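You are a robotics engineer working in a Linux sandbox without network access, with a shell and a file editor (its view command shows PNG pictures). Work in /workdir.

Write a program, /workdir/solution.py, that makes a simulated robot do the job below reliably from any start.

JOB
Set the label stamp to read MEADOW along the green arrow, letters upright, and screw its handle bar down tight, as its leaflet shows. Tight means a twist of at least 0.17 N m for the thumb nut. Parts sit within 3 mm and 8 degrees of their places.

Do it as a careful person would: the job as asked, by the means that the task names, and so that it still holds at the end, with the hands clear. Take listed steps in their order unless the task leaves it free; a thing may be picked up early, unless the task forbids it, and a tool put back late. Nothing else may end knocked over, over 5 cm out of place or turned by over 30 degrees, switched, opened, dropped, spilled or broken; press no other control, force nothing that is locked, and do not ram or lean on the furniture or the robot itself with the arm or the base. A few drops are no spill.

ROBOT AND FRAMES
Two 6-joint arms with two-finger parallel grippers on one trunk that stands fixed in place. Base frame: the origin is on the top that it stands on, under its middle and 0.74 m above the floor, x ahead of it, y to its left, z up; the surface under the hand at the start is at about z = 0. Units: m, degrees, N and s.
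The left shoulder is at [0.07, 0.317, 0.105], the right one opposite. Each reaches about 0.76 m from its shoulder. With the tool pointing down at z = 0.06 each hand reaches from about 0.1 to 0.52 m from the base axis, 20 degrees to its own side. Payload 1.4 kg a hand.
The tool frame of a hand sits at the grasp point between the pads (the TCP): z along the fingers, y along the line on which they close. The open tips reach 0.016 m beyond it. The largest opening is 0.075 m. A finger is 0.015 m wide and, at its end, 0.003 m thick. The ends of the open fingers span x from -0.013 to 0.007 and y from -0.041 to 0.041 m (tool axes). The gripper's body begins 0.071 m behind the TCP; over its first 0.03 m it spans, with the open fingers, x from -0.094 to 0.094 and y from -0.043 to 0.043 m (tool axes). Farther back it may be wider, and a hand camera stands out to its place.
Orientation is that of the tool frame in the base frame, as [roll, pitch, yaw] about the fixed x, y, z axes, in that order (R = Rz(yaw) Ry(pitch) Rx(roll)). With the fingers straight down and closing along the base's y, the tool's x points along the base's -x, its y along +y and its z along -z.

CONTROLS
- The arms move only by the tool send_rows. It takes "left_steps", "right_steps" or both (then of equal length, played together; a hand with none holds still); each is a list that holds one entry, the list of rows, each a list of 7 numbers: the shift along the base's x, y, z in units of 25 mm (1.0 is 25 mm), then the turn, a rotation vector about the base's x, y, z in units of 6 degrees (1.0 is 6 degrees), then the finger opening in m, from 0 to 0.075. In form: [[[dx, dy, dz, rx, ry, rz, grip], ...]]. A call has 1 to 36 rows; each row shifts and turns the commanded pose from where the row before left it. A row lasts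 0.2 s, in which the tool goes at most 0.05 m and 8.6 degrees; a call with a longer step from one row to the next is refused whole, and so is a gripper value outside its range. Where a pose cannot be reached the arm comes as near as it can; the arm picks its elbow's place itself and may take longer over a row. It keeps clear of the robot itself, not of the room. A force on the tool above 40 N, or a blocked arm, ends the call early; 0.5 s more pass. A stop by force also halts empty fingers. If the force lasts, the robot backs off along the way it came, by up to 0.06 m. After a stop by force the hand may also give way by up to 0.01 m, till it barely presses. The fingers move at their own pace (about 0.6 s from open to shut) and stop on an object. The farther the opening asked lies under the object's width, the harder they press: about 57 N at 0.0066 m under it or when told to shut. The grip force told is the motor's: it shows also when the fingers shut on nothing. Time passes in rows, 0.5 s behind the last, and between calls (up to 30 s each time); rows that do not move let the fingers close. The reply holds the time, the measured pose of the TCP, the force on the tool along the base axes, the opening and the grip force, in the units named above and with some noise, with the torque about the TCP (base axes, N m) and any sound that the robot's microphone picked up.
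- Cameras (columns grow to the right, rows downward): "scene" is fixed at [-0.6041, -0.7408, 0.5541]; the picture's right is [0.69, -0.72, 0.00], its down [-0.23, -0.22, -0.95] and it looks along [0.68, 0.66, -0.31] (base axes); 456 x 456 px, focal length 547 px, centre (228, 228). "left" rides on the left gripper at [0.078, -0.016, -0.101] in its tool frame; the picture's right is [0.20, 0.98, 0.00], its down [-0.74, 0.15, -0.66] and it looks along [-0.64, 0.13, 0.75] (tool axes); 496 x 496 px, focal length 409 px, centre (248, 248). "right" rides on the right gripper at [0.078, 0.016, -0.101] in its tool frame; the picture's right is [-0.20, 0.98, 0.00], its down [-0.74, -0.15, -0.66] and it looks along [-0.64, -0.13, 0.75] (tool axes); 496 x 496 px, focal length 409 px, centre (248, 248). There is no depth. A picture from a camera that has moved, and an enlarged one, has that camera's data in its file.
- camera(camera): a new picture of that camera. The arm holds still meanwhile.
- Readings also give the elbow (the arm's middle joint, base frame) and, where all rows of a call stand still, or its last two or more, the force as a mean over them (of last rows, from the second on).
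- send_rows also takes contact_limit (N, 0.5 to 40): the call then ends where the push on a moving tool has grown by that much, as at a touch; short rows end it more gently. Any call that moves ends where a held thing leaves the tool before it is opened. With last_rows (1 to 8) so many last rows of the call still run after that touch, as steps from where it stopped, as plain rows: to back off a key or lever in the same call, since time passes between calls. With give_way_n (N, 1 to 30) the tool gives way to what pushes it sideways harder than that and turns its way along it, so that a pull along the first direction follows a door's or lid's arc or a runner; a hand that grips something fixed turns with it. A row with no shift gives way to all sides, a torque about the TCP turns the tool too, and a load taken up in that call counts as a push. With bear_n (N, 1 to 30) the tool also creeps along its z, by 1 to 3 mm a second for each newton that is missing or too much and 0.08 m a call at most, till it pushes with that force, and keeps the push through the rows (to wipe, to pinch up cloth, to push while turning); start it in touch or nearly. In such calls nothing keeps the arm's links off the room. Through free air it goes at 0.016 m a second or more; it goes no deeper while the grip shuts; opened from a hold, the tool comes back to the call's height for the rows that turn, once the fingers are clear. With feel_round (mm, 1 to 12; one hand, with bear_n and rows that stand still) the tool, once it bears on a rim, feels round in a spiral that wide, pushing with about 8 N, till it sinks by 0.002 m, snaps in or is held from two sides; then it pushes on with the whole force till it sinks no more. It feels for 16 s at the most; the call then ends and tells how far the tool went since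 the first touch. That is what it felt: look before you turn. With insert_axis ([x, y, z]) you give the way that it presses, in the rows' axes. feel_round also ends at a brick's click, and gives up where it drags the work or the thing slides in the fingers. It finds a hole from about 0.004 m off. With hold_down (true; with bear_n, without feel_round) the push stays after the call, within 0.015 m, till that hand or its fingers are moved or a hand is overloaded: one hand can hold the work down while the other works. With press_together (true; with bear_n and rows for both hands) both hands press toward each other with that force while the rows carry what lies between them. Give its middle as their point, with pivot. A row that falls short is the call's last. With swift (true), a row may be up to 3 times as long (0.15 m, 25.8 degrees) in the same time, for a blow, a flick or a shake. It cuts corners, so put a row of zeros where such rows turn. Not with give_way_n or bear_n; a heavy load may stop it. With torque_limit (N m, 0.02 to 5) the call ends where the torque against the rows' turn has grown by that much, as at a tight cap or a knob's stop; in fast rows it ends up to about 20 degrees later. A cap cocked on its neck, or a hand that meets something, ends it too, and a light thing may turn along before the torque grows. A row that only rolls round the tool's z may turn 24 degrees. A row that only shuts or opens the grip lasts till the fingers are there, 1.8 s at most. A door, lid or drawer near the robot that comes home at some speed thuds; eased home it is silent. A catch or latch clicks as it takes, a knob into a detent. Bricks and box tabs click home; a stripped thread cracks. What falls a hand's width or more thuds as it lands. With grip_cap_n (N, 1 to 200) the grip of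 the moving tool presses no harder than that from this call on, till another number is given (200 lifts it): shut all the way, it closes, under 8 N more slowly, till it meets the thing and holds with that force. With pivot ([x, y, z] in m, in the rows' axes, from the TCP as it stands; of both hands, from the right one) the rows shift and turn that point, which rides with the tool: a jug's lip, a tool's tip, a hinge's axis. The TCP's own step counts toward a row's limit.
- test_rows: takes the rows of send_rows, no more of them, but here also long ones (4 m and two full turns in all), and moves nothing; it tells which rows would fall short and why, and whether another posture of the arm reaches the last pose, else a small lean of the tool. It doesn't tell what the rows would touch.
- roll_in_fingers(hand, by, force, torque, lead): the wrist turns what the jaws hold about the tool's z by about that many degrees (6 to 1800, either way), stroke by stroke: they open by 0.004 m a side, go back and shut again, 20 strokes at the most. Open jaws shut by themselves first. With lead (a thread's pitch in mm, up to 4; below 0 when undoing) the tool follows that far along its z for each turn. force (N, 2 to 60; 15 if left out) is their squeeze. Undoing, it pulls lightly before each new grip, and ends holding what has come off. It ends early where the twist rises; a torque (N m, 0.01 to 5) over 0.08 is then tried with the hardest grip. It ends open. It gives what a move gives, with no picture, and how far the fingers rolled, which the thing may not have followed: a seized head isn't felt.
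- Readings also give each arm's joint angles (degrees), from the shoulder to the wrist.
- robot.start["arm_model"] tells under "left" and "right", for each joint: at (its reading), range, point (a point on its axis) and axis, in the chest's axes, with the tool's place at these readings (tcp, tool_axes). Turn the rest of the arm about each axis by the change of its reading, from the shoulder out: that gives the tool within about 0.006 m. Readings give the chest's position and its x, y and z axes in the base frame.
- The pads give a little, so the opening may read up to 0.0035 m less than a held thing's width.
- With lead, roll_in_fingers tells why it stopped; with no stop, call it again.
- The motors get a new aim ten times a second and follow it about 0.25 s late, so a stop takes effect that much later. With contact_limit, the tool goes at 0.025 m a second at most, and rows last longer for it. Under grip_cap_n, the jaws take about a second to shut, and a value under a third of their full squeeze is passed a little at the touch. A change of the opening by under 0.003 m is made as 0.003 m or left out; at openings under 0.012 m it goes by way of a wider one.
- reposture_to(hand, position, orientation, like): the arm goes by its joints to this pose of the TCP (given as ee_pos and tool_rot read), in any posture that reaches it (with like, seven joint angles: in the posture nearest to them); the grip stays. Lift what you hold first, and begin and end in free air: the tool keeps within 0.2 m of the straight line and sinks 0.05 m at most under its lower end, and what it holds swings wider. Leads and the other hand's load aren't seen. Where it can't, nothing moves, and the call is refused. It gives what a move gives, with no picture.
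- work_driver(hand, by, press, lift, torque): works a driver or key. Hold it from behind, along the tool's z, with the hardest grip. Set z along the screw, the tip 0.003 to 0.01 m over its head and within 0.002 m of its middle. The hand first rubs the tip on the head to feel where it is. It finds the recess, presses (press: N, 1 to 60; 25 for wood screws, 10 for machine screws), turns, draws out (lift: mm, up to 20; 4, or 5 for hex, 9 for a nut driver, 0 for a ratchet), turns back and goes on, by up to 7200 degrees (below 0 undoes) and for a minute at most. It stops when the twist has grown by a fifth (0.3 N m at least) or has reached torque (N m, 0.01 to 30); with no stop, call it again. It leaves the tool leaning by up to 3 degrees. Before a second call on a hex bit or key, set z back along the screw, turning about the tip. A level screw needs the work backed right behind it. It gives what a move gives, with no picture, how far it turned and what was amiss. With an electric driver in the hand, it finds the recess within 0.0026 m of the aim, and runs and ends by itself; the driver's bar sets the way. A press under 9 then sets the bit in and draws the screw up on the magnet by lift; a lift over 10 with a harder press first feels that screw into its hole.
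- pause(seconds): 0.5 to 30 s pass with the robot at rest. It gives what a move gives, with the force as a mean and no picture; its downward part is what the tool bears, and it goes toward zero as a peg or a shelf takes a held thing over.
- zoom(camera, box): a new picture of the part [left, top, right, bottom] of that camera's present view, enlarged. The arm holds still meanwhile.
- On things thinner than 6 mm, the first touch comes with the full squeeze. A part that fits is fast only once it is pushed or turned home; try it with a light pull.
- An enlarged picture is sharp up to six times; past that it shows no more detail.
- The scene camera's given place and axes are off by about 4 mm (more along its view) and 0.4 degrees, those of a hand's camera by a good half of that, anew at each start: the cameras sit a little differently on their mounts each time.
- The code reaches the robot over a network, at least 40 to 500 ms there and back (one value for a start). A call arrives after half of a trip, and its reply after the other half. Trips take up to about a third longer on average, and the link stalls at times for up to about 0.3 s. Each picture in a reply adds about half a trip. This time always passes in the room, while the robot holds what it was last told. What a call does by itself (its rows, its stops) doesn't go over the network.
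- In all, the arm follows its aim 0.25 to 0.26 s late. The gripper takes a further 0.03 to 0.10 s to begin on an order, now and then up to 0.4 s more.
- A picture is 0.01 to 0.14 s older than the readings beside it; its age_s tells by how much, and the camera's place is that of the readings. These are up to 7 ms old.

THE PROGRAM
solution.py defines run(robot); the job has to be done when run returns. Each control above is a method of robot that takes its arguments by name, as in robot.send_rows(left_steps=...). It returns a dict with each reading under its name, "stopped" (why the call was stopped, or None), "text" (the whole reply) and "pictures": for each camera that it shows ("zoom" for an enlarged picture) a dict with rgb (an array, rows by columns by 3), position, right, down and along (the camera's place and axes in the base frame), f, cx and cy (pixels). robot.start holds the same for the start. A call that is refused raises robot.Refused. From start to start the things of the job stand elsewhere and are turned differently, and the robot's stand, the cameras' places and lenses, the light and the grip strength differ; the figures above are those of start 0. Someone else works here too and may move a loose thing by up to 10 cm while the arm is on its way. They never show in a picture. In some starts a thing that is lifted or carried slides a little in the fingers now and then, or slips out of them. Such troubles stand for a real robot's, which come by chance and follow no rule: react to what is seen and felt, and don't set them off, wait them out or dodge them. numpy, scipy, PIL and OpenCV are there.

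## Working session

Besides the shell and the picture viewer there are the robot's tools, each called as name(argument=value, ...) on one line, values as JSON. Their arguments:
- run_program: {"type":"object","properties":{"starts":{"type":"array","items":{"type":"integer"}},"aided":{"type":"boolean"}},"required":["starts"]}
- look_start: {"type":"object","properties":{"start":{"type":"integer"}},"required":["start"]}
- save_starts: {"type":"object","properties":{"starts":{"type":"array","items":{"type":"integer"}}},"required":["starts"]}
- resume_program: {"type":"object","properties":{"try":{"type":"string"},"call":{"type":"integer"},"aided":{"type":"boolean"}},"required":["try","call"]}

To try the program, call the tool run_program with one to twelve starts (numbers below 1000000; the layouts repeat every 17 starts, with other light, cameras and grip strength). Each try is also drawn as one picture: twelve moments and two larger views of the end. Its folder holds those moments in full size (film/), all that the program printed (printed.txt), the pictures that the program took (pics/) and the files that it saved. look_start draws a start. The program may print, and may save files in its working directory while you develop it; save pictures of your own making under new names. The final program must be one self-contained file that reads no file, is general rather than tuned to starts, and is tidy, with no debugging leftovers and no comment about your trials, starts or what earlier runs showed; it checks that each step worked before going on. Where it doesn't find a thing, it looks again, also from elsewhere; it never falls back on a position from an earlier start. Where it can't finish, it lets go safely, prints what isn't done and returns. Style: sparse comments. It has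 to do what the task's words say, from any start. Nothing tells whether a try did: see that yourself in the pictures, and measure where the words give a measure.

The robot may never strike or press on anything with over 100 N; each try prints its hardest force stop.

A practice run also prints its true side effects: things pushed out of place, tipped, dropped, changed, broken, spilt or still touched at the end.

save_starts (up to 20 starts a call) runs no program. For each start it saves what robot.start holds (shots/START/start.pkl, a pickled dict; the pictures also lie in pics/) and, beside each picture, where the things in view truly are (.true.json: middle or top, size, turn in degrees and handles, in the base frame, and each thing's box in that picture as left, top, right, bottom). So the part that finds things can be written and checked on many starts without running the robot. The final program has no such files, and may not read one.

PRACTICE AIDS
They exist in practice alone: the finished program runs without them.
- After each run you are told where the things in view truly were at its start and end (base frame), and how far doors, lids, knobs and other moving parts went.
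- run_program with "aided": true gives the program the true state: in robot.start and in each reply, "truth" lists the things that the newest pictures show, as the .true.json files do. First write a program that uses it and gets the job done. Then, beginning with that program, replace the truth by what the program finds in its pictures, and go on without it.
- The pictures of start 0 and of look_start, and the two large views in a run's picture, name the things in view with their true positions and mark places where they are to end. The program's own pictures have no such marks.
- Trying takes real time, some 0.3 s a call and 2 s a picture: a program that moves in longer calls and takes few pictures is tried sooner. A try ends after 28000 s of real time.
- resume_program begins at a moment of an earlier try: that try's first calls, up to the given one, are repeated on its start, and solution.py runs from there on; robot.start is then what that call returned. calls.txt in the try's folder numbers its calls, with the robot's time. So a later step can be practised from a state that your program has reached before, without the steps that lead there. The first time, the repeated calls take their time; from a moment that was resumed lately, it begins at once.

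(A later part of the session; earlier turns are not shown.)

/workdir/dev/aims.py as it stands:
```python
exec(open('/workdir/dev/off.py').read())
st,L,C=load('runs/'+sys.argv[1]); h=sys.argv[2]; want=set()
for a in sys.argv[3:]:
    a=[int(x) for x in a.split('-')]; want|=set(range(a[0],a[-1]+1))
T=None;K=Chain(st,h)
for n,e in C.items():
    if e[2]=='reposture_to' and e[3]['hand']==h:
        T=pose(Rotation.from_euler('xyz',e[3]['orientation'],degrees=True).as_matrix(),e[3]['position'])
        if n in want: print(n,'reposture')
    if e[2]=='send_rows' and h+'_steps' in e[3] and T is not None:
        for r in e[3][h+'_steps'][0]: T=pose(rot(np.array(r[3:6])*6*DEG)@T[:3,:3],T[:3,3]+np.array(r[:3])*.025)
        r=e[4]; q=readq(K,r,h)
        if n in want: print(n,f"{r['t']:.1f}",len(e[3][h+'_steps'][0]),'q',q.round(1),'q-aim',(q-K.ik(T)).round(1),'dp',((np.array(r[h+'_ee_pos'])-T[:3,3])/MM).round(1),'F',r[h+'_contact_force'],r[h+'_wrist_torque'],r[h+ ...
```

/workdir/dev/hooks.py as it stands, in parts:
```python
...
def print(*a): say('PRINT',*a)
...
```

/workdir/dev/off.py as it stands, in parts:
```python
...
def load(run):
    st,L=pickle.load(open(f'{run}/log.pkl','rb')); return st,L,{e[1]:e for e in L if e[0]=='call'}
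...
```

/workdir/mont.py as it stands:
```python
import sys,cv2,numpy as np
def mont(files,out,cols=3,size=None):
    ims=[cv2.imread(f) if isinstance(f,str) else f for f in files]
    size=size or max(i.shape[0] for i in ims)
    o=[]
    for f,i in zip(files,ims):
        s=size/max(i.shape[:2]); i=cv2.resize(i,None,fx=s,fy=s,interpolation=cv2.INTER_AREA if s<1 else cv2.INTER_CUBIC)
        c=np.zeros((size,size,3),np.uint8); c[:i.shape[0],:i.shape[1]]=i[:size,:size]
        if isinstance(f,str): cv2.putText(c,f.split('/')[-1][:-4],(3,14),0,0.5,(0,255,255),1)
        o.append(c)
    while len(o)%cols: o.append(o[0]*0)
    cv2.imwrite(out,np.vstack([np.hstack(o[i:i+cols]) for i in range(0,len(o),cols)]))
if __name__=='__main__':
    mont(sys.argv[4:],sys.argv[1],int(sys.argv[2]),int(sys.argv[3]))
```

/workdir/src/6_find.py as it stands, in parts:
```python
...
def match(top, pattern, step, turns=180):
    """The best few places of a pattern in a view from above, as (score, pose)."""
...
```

```bash
cd /workdir/runs; grep -v "noid\|PRINT\|STEP free" 015_start29/trace.txt | cut -c1-150 | awk '/STEP set_letter letter E/{p=1} p' | head -40; echo; grep -v "noid\|PRINT\|STEP free" 015_start17/trace.txt | cut -c1-150 | awk '/STEP set_bar/{p=1} p' | head -64
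```

```text
[141 310s] STEP set_letter letter E
[141 310s] PLAN letter E right at [ 0.27 -0.01  0.02] up [ 0. -0.  1.] head 41 lean 0 goal 0.0s
[144 323s] sightfail r letter E 0.13 n117
[144 323s] SETBACK the letter E is not where it was
[145 325s] STEP set_letter letter E
[146 325s] see r letter holder ok 1.00 n96 [ 0.4 -0.1 -1.  -0.1 -0.   0. ]
[146 325s] sightfail r letter D 1.00 n96
[146 325s] see r letter O ok 0.92 n132 [ 0.5  0.   0.4 -0.   0.  -0. ]
[147 328s] lookout right [60.  0. -2. -5.  0. -0.]
[148 328s] see r letter holder ok 0.99 n150 [ 0.2 -0.8 -0.1 -0.1 -0.   0. ]
[148 328s] sightfail r letter D 0.99 n150
[148 328s] see r letter O ok 0.95 n151 [-0. -0.  0.  0. -0. -0.]
[149 328s] see r letter E ok 1.00 n132 [-0.3 -0.   0.   0.   0.1  0. ]
[149 328s] ADOPT letter E True [ 0.21 -0.07  0.01] [-1.  0. -0.] -22
[149 328s] PLAN letter E left at [ 0.21 -0.07  0.01] up [-1.  0. -0.] head -151 lean -40 ('stop', array([ 0.19, -0.15]), array([0., 0., 1.])) 2.1s
[153 347s] see l letter E ok 0.92 n73 [-3.8 -0.   1.4  0.5  0.2  0.8]
[155 350s] see l letter E ok 0.93 n75 [-0.4 -0.1  1.   0.1  0.4 -0.1]
[157 353s] settle 2 moves [-1.5  0.8 -2.8  0.6 -0.1 -0.3] -> [-0.3  0.5 -2.3  0.3 -0.  -0. ]
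[161 357s] hold letter E 1.00 w23.1 [0.6 0.5 1.2] [-2.9  1.5 -2.6]
[164 359s] hold letter E 1.00 w23.1 [ 0.  0. -0.] [-0.2 -0.  -0.1]
[172 390s] sightfail l letter E 0.17 n135
[172 390s] SETBACK the letter E is not where it was
[173 392s] STEP set_letter letter E
[174 392s] see l letter A ok 0.98 n126 [-0.7 -1.7  0.1 -0.1 -0.   0.2]
[174 392s] see l thumb nut 1 ok 0.98 n105 [-0.2 -0.2 -0.3 -0.1 -0.   0.4]
[174 392s] sightfail l thumb nut 2 0.98 n105
[175 392s] see l letter E ok 1.00 n61 [ 0.   0.5  0.   0.1 -0.  -0. ]
[175 392s] ADOPT letter E True [ 0.16 -0.14  0.01] [-0.  1.  0.] -54
[175 392s] PLAN letter E right at [ 0.16 -0.14  0.01] up [-0.  1.  0.] head 36 lean 0 ('stop', array([ 0.29, -0.22]), array([0., 1., 0.])) 2.0s
[179 402s] see r letter E ok 0.98 n136 [-2.6  0.9  1.8 -0.  -0.1 -0.1]
[181 404s] see r letter E ok 1.00 n90 [0.1 1.5 2.8 0.1 0.3 0.1]
[188 414s] settle 7 moves [ -29.8   29.5 -121.9    5.     1.1    6.4] -> [ -26.4   31.1 -121.1    5.7    0.6    7.5]
[189 416s] SETBACK missed the letter E
[192 420s] STEP set_letter letter E
[193 420s] see r stamp frame ok 0.94 n129 [ 0.4 -1.  -0.1  0.1 -0.  -0. ]
[193 420s] see r letter A ok 0.96 n47 [-0.2 -0.   0.1  0.2  0.  -0.1]
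[193 420s] sightfail r letter D 0.96 n47
[193 420s] see r letter W ok 0.93 n76 [-0.3 -0.   0.  -0.   0.  -0.2]
[193 420s] see r handle bar ok 1.00 n76 [ 0.4 -0.1  0.   0.1 -0.1  0. ]
[194 420s] see r letter E ok 1.00 n90 [-0.   1.3  0.   0.2 -0.   0.4]

[266 501s] STEP set_bar
[266 501s] PLAN handle bar left at [ 0.13 -0.08  0.03] up [-0. -0.  1.] head -28 lean 0 goal 0.1s
[268 508s] see l handle bar ok 0.96 n201 [ 1.8 -1.1  1.7  0.1 -0.4  0.2]
[270 511s] see l handle bar ok 0.98 n181 [ 0.2  0.   0.4  0.2 -0.1 -0. ]
[272 515s] settle 2 moves [ 1.1 -0.  -1.6  0.6 -0.  -0.1] -> [-0.2  0.3 -0.5  0.6  0.9  0. ]
[275 519s] hold handle bar 0.96 w28.4 [ 0.8  0.1 -0.5] [-0.1 -0.2  0.2]
[277 525s] hold handle bar 0.96 w28.4 [ 0. -0.  0.] [-0.1 -0.1 -0. ]
[277 525s] see l stamp frame ok 0.95 n166 [-0.5 -0.5  0.1 -0.   0.  -0. ]
[285 538s] settle 7 moves [-0.  -0.7 -2.4 -0.1 -0.2  0. ] -> [-0.5  0.2 -4.4  0.4  1.1 -0. ]
[286 538s] hold handle bar 0.97 w28.4 [-0. -0.  0.] [-0.  0. -0.]
[286 538s] see l stamp frame ok 0.97 n159 [ 0.4 -1.5 -0.1 -0.2  0.  -0.1]
[292 548s] settle 6 moves [-1.8 -0.1 -4.6  0.4  1.2 -0.1] -> [ 0.   0.5 -5.   0.4  0.9 -0.1]
[293 548s] hold handle bar 0.97 w28.4 [ 0.  0. -0.] [ 0. -0.  0.]
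[293 548s] see l stamp frame ok 0.98 n156 [ 1.   0.1  0.1  0.1 -0.1 -0.2]
[296 554s] settle 3 moves [ 0.1 -0.4 -4.9  0.4  0.9 -0.3] -> [-0.3  0.8 -4.7  0.5  1.  -0.1]
[297 554s] hold handle bar 0.98 w28.4 [-0.  0.  0.] [0. 0. 0.]
[297 554s] see l stamp frame ok 0.95 n156 [-0.5  0.  -0.2  0.   0.   0.1]
[298 556s] settle 1 moves [-0.3  1.2 -4.8  0.5  1.1  0. ] -> [-0.4  0.1 -4.9  0.4  1.1  0.1]
[299 556s] hold handle bar 0.98 w28.4 [-0. -0. -0.] [-0.  0. -0.]
[299 556s] see l stamp frame ok 0.98 n158 [ 0.1 -0.1  0.   0.   0.  -0.1]
[299 556s] settle 0 moves [-0.5 -0.  -4.9  0.4  1.   0. ] -> [-0.5 -0.  -4.9  0.4  1.   0. ]
[301 561s] hold handle bar 0.98 w28.4 [ 0.   0.1 -0.2] [-0.3 -0.1  0.1]
[301 561s] push z 16.8 calls 2 None
[304 565s] see l stamp frame ok 0.98 n143 [ 0.3 -0.2 -0.1  0.  -0.  -0.1]
[304 565s] offset handle bar 0.98 n196 z17.3 [-0.1 -0.1 -0.3  0.5  0.2 -0.1]
[304 565s] STEP set_nut thumb nut 1
[304 565s] PLAN thumb nut 1 left at [0.21 0.09 0.01] up [-0.  0.  1.] head 38 lean 0 goal 0.3s
[306 571s] see l thumb nut 1 ok 0.94 n94 [-0.4 -0.5 -0.2  0.1 -0.1  3. ]
[308 575s] see l thumb nut 1 ok 0.91 n94 [ 0.2 -0.3  0.3 -0.1  0.2  2.7]
[308 575s] settle 0 moves [ 0.3 -0.4  0.1 -0.   0.1  0.2] -> [ 0.3 -0.4  0.1 -0.   0.1  0.2]
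[312 580s] hold thumb nut 1 0.97 w23.8 [ 0.5  0.1 -0.6] [ 0.1  0.1 -0. ]
[315 586s] hold thumb nut 1 1.00 w23.8 [ 0.1 -0.  -0.1] [-0.  0.  0.]
[315 586s] see l stamp frame ok 1.00 n61 [-0.1 -0.1 -0.3 -0.2 -0.1  0.1]
[322 599s] settle 6 moves [-1.6 -1.2 -6.8 -0.1  0.2  0. ] -> [-0.8 -0.2 -7.  -0.2  0.1 -0.1]
[324 599s] hold thumb nut 1 1.00 w23.8 [-0. -0.  0.] [ 0.1 -0.1 -0. ]
[324 599s] see l stamp frame ok 1.00 n49 [ 1.4 -0.9  0.  -0.1 -0.1 -0.2]
[331 611s] settle 7 moves [-1.3 -1.4 -7.3 -0.4  0.2 -0.3] -> [-1.1 -1.7 -3.5 -0.2  0.7 -0.1]
[333 611s] hold thumb nut 1 1.00 w23.8 [ 0. -0. -0.] [ 0.1  0.  -0. ]
[333 611s] see l stamp frame ok 1.00 n47 [-0.6  0.5  0.3  0.1  0.1  0.2]
[334 613s] settle 1 moves [-1.  -1.  -3.1 -0.1  0.7 -0. ] -> [-0.   0.1 -2.9  0.2  0.5  0.1]
[336 613s] hold thumb nut 1 1.00 w23.8 [ 0.  -0.  -0.1] [ 0.  0. -0.]
[336 613s] see l stamp frame ok 1.00 n49 [ 0.5 -0.3 -0.1 -0.  -0.1 -0.1]
[336 613s] settle 0 moves [-0.2 -0.2 -3.2  0.2  0.6  0. ] -> [-0.2 -0.2 -3.2  0.2  0.6  0. ]
[339 617s] hold thumb nut 1 0.98 w23.8 [ 0.2  0.  -0.1] [-0.3 -0.3  0. ]
[339 617s] push z 35.5 calls 3 None
[342 622s] see l stamp frame ok 1.00 n34 [ 0.2  0.1 -0.2 -0.  -0.   0. ]
[343 622s] offset thumb nut 1 0.91 n93 z35.2 [-0.1 -0.1  0.4  0.1 -0.1  0. ]
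[343 622s] STEP screw thumb nut 1
[343 622s] circle left 232 lean 0
[345 625s] sightfail l stamp frame 1.00 n16
[346 625s] sightfail l stamp frame 1.00 n16
[346 625s] SETBACK cannot make out the frame
[347 628s] STEP screw thumb nut 1
[347 628s] circle left 232 lean 0
[349 630s] sightfail l stamp frame 1.00 n16
[350 630s] sightfail l stamp frame 1.00 n16
[350 630s] SETBACK cannot make out the frame
[351 633s] STEP screw thumb nut 1
[351 633s] circle left 232 lean 0
[353 634s] sightfail l stamp frame 1.00 n17
[354 634s] sightfail l stamp frame 1.00 n17
[354 634s] SETBACK cannot make out the frame
[355 637s] STEP screw thumb nut 1
[355 637s] circle left 232 lean 0
```

```bash
cd /workdir; python3 dev/aims.py 015_start29 left 162-171 | cut -c1-190; python3 dev/aims.py 015_start29 right 176-183 | cut -c1-190; grep -v "noid\|PRINT\|STEP free" runs/015_start31/trace.txt | cut -c1-170 | awk '/STEP screw/{p=1} p' | grep -v "see . stamp\|settle 0" | head -50
```

```text
162 358.8 31 q [-90.1  39.3 -25.3  -4.6  35.3 -51.2] q-aim [-11.9  29.  -55.3  89.   26.7 -61.7] dp [13.2 64.7 51.2] F [0.7, -2.7, 0.8] [0.03, 0.07, 0.03] 0.0231 
165 360.5 36 q [-92.   38.9 -19.8  -3.3  42.2 -57.3] q-aim [ -3.9   4.5  -2.6  13.6  11.2 -14.7] dp [ 2.6 12.  20.7] F [-0.9, -3.3, 1.1] [-0.03, 0.02, 0.03] 0.0231 
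166 368.3 36 q [-89.   36.6 -17.1 -20.   33.9 -40.3] q-aim [ -4.6  11.1 -17.7  25.9  11.4 -17.2] dp [ 3.5 12.4 27.6] F [-1.0, -3.4, 0.3] [0.0, -0.07, 0.0] 0.0231 
167 376.1 36 q [-83.9  24.9  -2.9 -45.2  19.7 -21.6] q-aim [ -3.9   9.7 -24.4  34.2   7.1 -21.2] dp [ 2.5 14.5 27.1] F [0.6, -3.2, -0.1] [0.03, -0.03, 0.02] 0.0231 
168 384.0 36 q [-80.6  16.3  11.5 -63.8  11.4 -13.1] q-aim [ -2.9   1.9 -22.5  36.8   3.8 -24.4] dp [ 4.2 13.5 45.8] F [-0.2, -0.5, 2.1] [0.05, 0.0, -0.05] 0.0231 
169 385.6 5 q [-80.6  16.5  12.5 -65.2  11.3 -13.1] q-aim [ -2.8   1.3 -22.2  36.9   3.8 -24.4] dp [ 4.4 13.1 46.8] F [-0.4, 0.3, 2.0] [0.05, -0.03, 0.03] 0.0231 
170 386.8 2 q [-80.6  16.6  12.5 -65.2  11.3 -12.9] q-aim [ -2.9   1.4 -22.2  36.9   3.8 -24.2] dp [ 4.3 13.1 46.4] F [-0.4, -0.2, 1.9] [0.04, -0.06, 0.01] 0.0402 
171 389.7 11 q [-84.9  24.1 -16.5 -28.6  20.1 -32.1] q-aim [ -4.3   9.  -23.4  29.4   8.8 -19.1] dp [ 2.3 14.5 43.4] F [0.4, 0.8, 1.1] [0.02, 0.02, 0.02] 0.0402 
178 402.3 24 q [ 46.5 -11.   25.1 -10.8  -3.5 -15.5] q-aim [ -6.4  -1.4 -12.2  14.7  -2.9   2.5] dp [ 19.9 -21.   58.8] F [6.5, -7.4, -0.1] [0.44, 0.48, -0.09] 0.0381 
180 403.8 19 q [ 44.1  -9.   18.5  -3.9  -4.6 -15.6] q-aim [ -9.2  -2.4 -25.8  31.5  -4.4   2.7] dp [ 28.9 -29.6 122.4] F [1.2, -4.9, -7.2] [0.15, 0.14, -0.05] 0.0381 
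182 405.5 4 q [ 44.1  -8.9  18.4  -3.7  -4.7 -15.8] q-aim [ -9.2  -2.4 -25.8  31.5  -4.4   2.5] dp [ 29.  -29.6 122.6] F [2.3, -5.8, -7.3] [0.14, 0.2, -0.08] 0.0381 
183 407.0 4 q [ 44.2  -8.9  18.5  -3.7  -4.8 -16. ] q-aim [ -9.3  -2.5 -25.9  31.7  -4.6   2.5] dp [ 29.8 -29.9 123.5] F [1.7, -4.7, -5.9] [0.17, 0.2, -0.08] 0.0381 
[332 525s] STEP screw thumb nut 1
[332 525s] circle right 228 lean 0
[335 527s] offset thumb nut 1 0.87 n94 z35.2 [ 0.1 -0.  -0.   0.1  0.5 -0. ]
[338 530s] offset thumb nut 1 0.95 n94 z35.2 [ 0.2 -0.   0.1  0.2  0.2 -0. ]
[346 555s] offset thumb nut 1 0.93 n94 z35.4 [ 0.2  0.2 -0.6  0.1  0.1 -0. ]
[348 558s] settle 2 moves [ 1.  -0.9 -0.6 -0.3 -0.1 -0.4] -> [ 0.5  0.6 -0.9 -0.7 -0.5  0. ]
[356 584s] offset thumb nut 1 0.95 n94 z34.8 [ 0.1  0.1 -0.5 -0.1  0.1  0. ]
[358 587s] settle 2 moves [ 0.3 -2.1 -0.4 -0.3 -0.1 -0. ] -> [-0.7  0.2 -0.4 -0.5 -0.5 -0.1]
[366 615s] offset thumb nut 1 0.95 n94 z34.3 [ 0.2  0.  -0.7 -0.3  0.3  0. ]
[368 619s] settle 2 moves [ 0.7 -1.5  0.1 -0.2 -0.2 -0.2] -> [ 0.4  0.5 -0.2  0.2 -0.2  0.1]
[376 643s] offset thumb nut 1 0.94 n94 z33.6 [ 0.2  0.  -0.5 -0.2  0.1 -0. ]
[378 647s] settle 2 moves [-0.7 -2.3  0.9 -0.3 -0.1  0.1] -> [-0.4  0.5  0.3  0.5  0.   0.4]
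[386 672s] offset thumb nut 1 0.94 n94 z33.1 [ 0.2  0.  -0.7 -0.1  0.1 -0. ]
[388 676s] settle 2 moves [ 0.2 -1.3  0.2 -0.3  0.  -0.1] -> [ 0.4 -0.8  0.  -0.1 -0.1 -0. ]
[396 703s] offset thumb nut 1 0.96 n94 z32.4 [ 0.2  0.1 -0.6 -0.   0.1 -0. ]
[397 705s] settle 1 moves [ 0.4 -2.3 -0.4 -0.4  0.  -0. ] -> [-0.1  0.7 -0.7 -0.2 -0.2  0.2]
[405 732s] offset thumb nut 1 0.96 n94 z31.8 [ 0.2  0.1 -0.6  0.1 -0.  -0. ]
[406 734s] settle 1 moves [-0.1 -2.5  1.2 -0.4 -0.1 -0. ] -> [ 0.6 -0.3  0.9  0.3 -0.   0.3]
[414 759s] offset thumb nut 1 0.91 n94 z31.2 [ 0.1  0.  -0.6 -0.2 -0.   0. ]
[416 763s] settle 2 moves [-0.7 -2.6  0.6 -0.4 -0.1  0.1] -> [ 0.6  0.1  0.1  0.5 -0.3  0. ]
[424 789s] offset thumb nut 1 0.94 n94 z30.6 [ 0.1  0.  -0.6 -0.2 -0.  -0. ]
[425 791s] settle 1 moves [-0.2 -2.4  2.  -0.5 -0.  -0. ] -> [ 0.4 -0.6  1.   0.6  0.5  0.1]
[427 803s] STOPPED send_rows stopped in row 31 (right hand): the torque grew by the amount asked; the commanded pose is now the measured one
[432 809s] offset thumb nut 1 0.96 n94 z29.9 [ 0.   0.  -0.6 -0.2  0.2  0. ]
[439 820s] settle 7 moves [-2.3  1.8 -0.  -0.2  0.   0.6] -> [-1.1  0.4 -0.7 -0.2  0.1 -0. ]
[452 834s] tighten 0.35 turned 12.9 w 0.0236 [0.17, 0.25, 0.27, 0.25, 0.33, 0.28, 0.34, 0.31, 0.35, 0.28, 0.39, 0.32]
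[455 838s] STEP set_nut thumb nut 2
[455 838s] PLAN thumb nut 2 right at [ 0.55 -0.27  0.01] up [ 0. -0.  1.] head -100 lean 0 goal 0.2s
[458 849s] see r thumb nut 2 ok 0.92 n94 [-0.1  2.7 -1.  -0.1  0.2  0. ]
[460 852s] see r thumb nut 2 ok 0.94 n93 [ 0.6  1.2  0.5  0.2 -0.1  1.8]
[464 858s] settle 4 moves [ 2.9  0.9  3.   0.  -0.9 -0.4] -> [ 0.7 -0.1 -1.   1.1  0.1 -0.2]
[468 862s] hold thumb nut 2 0.95 w23.8 [-1.1 -0.1 -0. ] [-0.  -0.1 -0. ]
[472 872s] hold thumb nut 2 1.00 w23.8 [-0.1 -0.   0.2] [ 0.1 -0.2 -0. ]
[480 884s] settle 7 moves [ 0.5 -0.4 -2.2 -0.2 -0.6 -0. ] -> [-1.6 -0.5 -4.2 -0.1  0.7  0. ]
[482 884s] hold thumb nut 2 1.00 w23.8 [-0. -0.  0.] [-0. -0.  0.]
[484 888s] settle 2 moves [-1.3 -0.6 -3.4 -0.   0.5 -0. ] -> [-0.4 -0.  -3.5 -0.   0.3  0.1]
[486 888s] hold thumb nut 2 1.00 w23.8 [-0. -0.  0.] [-0. -0.  0.]
[489 891s] hold thumb nut 2 0.97 w23.6 [-0.2  0.  -0.1] [-0.7 -0.   0. ]
[489 891s] push z 33.8 calls 3 None
[493 895s] offset thumb nut 2 0.86 n94 z35.2 [-0.1 -0.2 -1.1  0.7 -0.4 -0. ]
[493 895s] STEP screw thumb nut 2
[493 895s] circle right 220 lean 10
[496 898s] offset thumb nut 2 0.95 n94 z35.2 [-0.2 -0.4 -1.4  0.8 -0.5  0. ]
[499 900s] offset thumb nut 2 0.98 n94 z33.8 [-0.1 -0.3  0.6  0.7 -0.4  0. ]
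[501 904s] settle 2 moves [-0.1  2.1  2.   0.1 -0.1  0.4] -> [ 0.5  0.2  2.1  0.6  0.  -0.1]
[509 927s] offset thumb nut 2 0.96 n94 z34.4 [-0.2 -0.4 -0.7  0.6 -0.3 -0. ]
[510 929s] settle 1 moves [-0.5  0.6 -5.9 -0.1  0.4  0.4] -> [ 0.6 -0.1 -1.9  0.   0.2  0.1]
[518 954s] offset thumb nut 2 0.94 n94 z33.7 [-0.1 -0.3 -0.4  0.6 -0.3 -0. ]
[523 962s] settle 5 moves [-2.1  0.3 -2.8 -0.1  0.6  0.3] -> [-0.6 -0.6 -0.1 -0.3  0.3 -0.2]
[531 988s] offset thumb nut 2 0.98 n94 z33.4 [-0.1 -0.2 -0.4  0.6 -0.2 -0. ]
```

```bash
cd /workdir; python3 - <<'E'
exec(open('/workdir/dev/off.py').read())
import re
for run,ns in (('015_start29',(162,165,178,180)),('015_start5',(101,43))):
  st,L,C=load('runs/'+run)
  for n in ns: print(n,[l for l in C[n][4]['text'].split('\n') if not re.match(r'(left_|right_|chest|t:)',l)])
st,L,C=load('runs/015_start29')
for e in L:
    if e[0]=='follow' and 150<e[1]<166: print(e[1],e[3].round(),'->',e[4].round(),(e[5]-e[4]).round(1))
E
sed -n '160,166p' runs/015_start29/calls.txt | cut -c1-150; grep -v "noid\|PRINT\|STEP free" runs/015_start31/trace.txt | cut -c1-170 | awk '/^\[59[0-9] /{p=1} p' | grep -v "see . stamp\|settle 0" | head -40
```

```text
162 ['left hand out of reach, approached as far as the arm can: row 5 (row 5: the arm would meet the other arm; short by 0.03 m and 6.0 degrees)', "left joints allow a turn about the tool's z of: [60.0, 0.0]"]
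165 ['left hand out of reach, approached as far as the arm can: row 3 (row 3: joint 4 at its end (1 is at the shoulder); short by 0.007 m and 8.0 degrees)', "left joints allow a turn about the tool's z of: [60.0, -10.0]"]
178 ['right hand out of reach, approached as far as the arm can: row 17 (row 17: the arm would meet the other arm; short by 0.011 m and 3.0 degrees)', "right joints allow a turn about the tool's z of: [100.0, 0.0]"]
180 ['right hand out of reach, approached as far as the arm can: row 2 (row 2: joint 4 at its end (1 is at the shoulder); short by 0.013 m and 1.0 degrees)', "right joints allow a turn about the tool's z of: [20.0, -60.0]"]
101 ["left hand out of reach, approached as far as the arm can: row 5 (row 5: the arm would meet the robot's body; short by 0.004 m and 0.0 degrees)", "left joints allow a turn about the tool's z of: [10.0, -80.0]"]
43 ["right joints allow a turn about the tool's z of: [60.0, 0.0]"]
152 [ 50. -25.  25.  -5.   0.   0.] -> [-89.  49. -26.  -5.  33. -53.] [ 0.  -0.5  0.1 -0.2 -0.  -0.4]
154 [-89.  48. -26.  -5.  33. -54.] -> [-90.  52. -22. -10.  33. -53.] [ 0.1 -0.2 -0.4  0.2 -0.   0. ]
159 [-90.  52. -22. -10.  33. -53.] -> [-90.  50. -26.  -5.  33. -53.] [ 0.2  0.6 -0.7  0.2 -0.  -0.1]
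162 [-89.  50. -26.  -5.  33. -53.] -> [-78.  10.  30. -94.   9.  11.] [-11.9  29.  -55.3  89.   26.7 -61.7]
160 356.8 s camera
161 357.0 s zoom
162 358.8 s send_rows
163 358.9 s camera
164 359.1 s zoom
165 360.5 s send_rows
166 368.3 s send_rows
[595 1169s] offset thumb nut 2 0.98 n94 z30.2 [-0.1 -0.2 -0.8  0.6 -0.3 -0. ]
[596 1171s] settle 1 moves [-0.9  3.2 -2.4  0.   0.3  0.4] -> [ 0.5 -0.7 -2.4 -0.5  0.2  0.1]
[603 1196s] sightfail r stamp frame 0.98 n28
[604 1196s] sightfail r stamp frame 0.98 n28
[604 1196s] SETBACK cannot make out the frame
[605 1198s] STEP screw thumb nut 2
[605 1198s] circle right 228 lean 0
[608 1200s] offset thumb nut 2 0.94 n94 z29.4 [-0.2 -0.2 -0.6  0.8 -0.1  0. ]
[610 1202s] sightfail r stamp frame 1.00 n25
[611 1202s] sightfail r stamp frame 1.00 n25
[611 1202s] SETBACK cannot make out the frame
[612 1205s] STEP screw thumb nut 2
[612 1205s] circle right 228 lean 0
[615 1207s] offset thumb nut 2 0.94 n94 z29.3 [-0.1 -0.2 -0.6  0.9 -0.1  0. ]
[617 1209s] sightfail r stamp frame 1.00 n27
[618 1209s] sightfail r stamp frame 1.00 n27
[618 1209s] SETBACK cannot make out the frame
[619 1211s] STEP screw thumb nut 2
[619 1211s] circle right 228 lean 0
[622 1213s] offset thumb nut 2 0.93 n94 z29.3 [-0.2 -0.2 -0.6  0.8 -0.1  0. ]
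[624 1216s] sightfail r stamp frame 1.00 n28
[625 1216s] sightfail r stamp frame 1.00 n28
[625 1216s] SETBACK cannot make out the frame
[626 1218s] STEP screw thumb nut 2
[626 1218s] circle right 228 lean 0
[629 1220s] offset thumb nut 2 0.93 n94 z29.3 [-0.2 -0.3 -0.7  0.9 -0.2  0. ]
[631 1223s] sightfail r stamp frame 1.00 n28
[632 1223s] sightfail r stamp frame 1.00 n28
[632 1223s] SETBACK cannot make out the frame
[633 1225s] STEP screw thumb nut 2
[633 1225s] circle right 228 lean 0
[636 1227s] offset thumb nut 2 0.93 n93 z29.3 [-0.2 -0.2 -0.6  0.9 -0.   0. ]
[639 1229s] offset thumb nut 2 0.95 n93 z29.3 [-0.2 -0.3 -0.8  0.9 -0.1  0. ]
[643 1236s] settle 4 moves [ 0.2  1.6 -0.  -0.   0.   0.7] -> [ 0.5 -0.  -0.2 -0.3  0.   0. ]
[645 1241s] STOPPED send_rows stopped in row 6 (right hand): the torque grew by the amount asked; the commanded pose is now the measured one
[650 1246s] offset thumb nut 2 0.95 n94 z29.3 [-0.5  0.2  2.8 -0.  -1.2  0. ]
[657 1257s] settle 7 moves [-0.5 -3.5 -2.2 -0.1  0.4 -0.4] -> [ 0.6 -0.7 -2.4 -0.3  0.1  0. ]
[672 1273s] tighten 0.34 turned 20.4 w 0.0232 [0.16, 0.18, 0.17, 0.19, 0.19, 0.24, 0.25, 0.28, 0.27, 0.31, 0.34, 0.27, 0.38, 0.31]
[675 1277s] SETBACK the thumb nut 2 jams before it is down
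[676 1279s] STEP screw thumb nut 2
```

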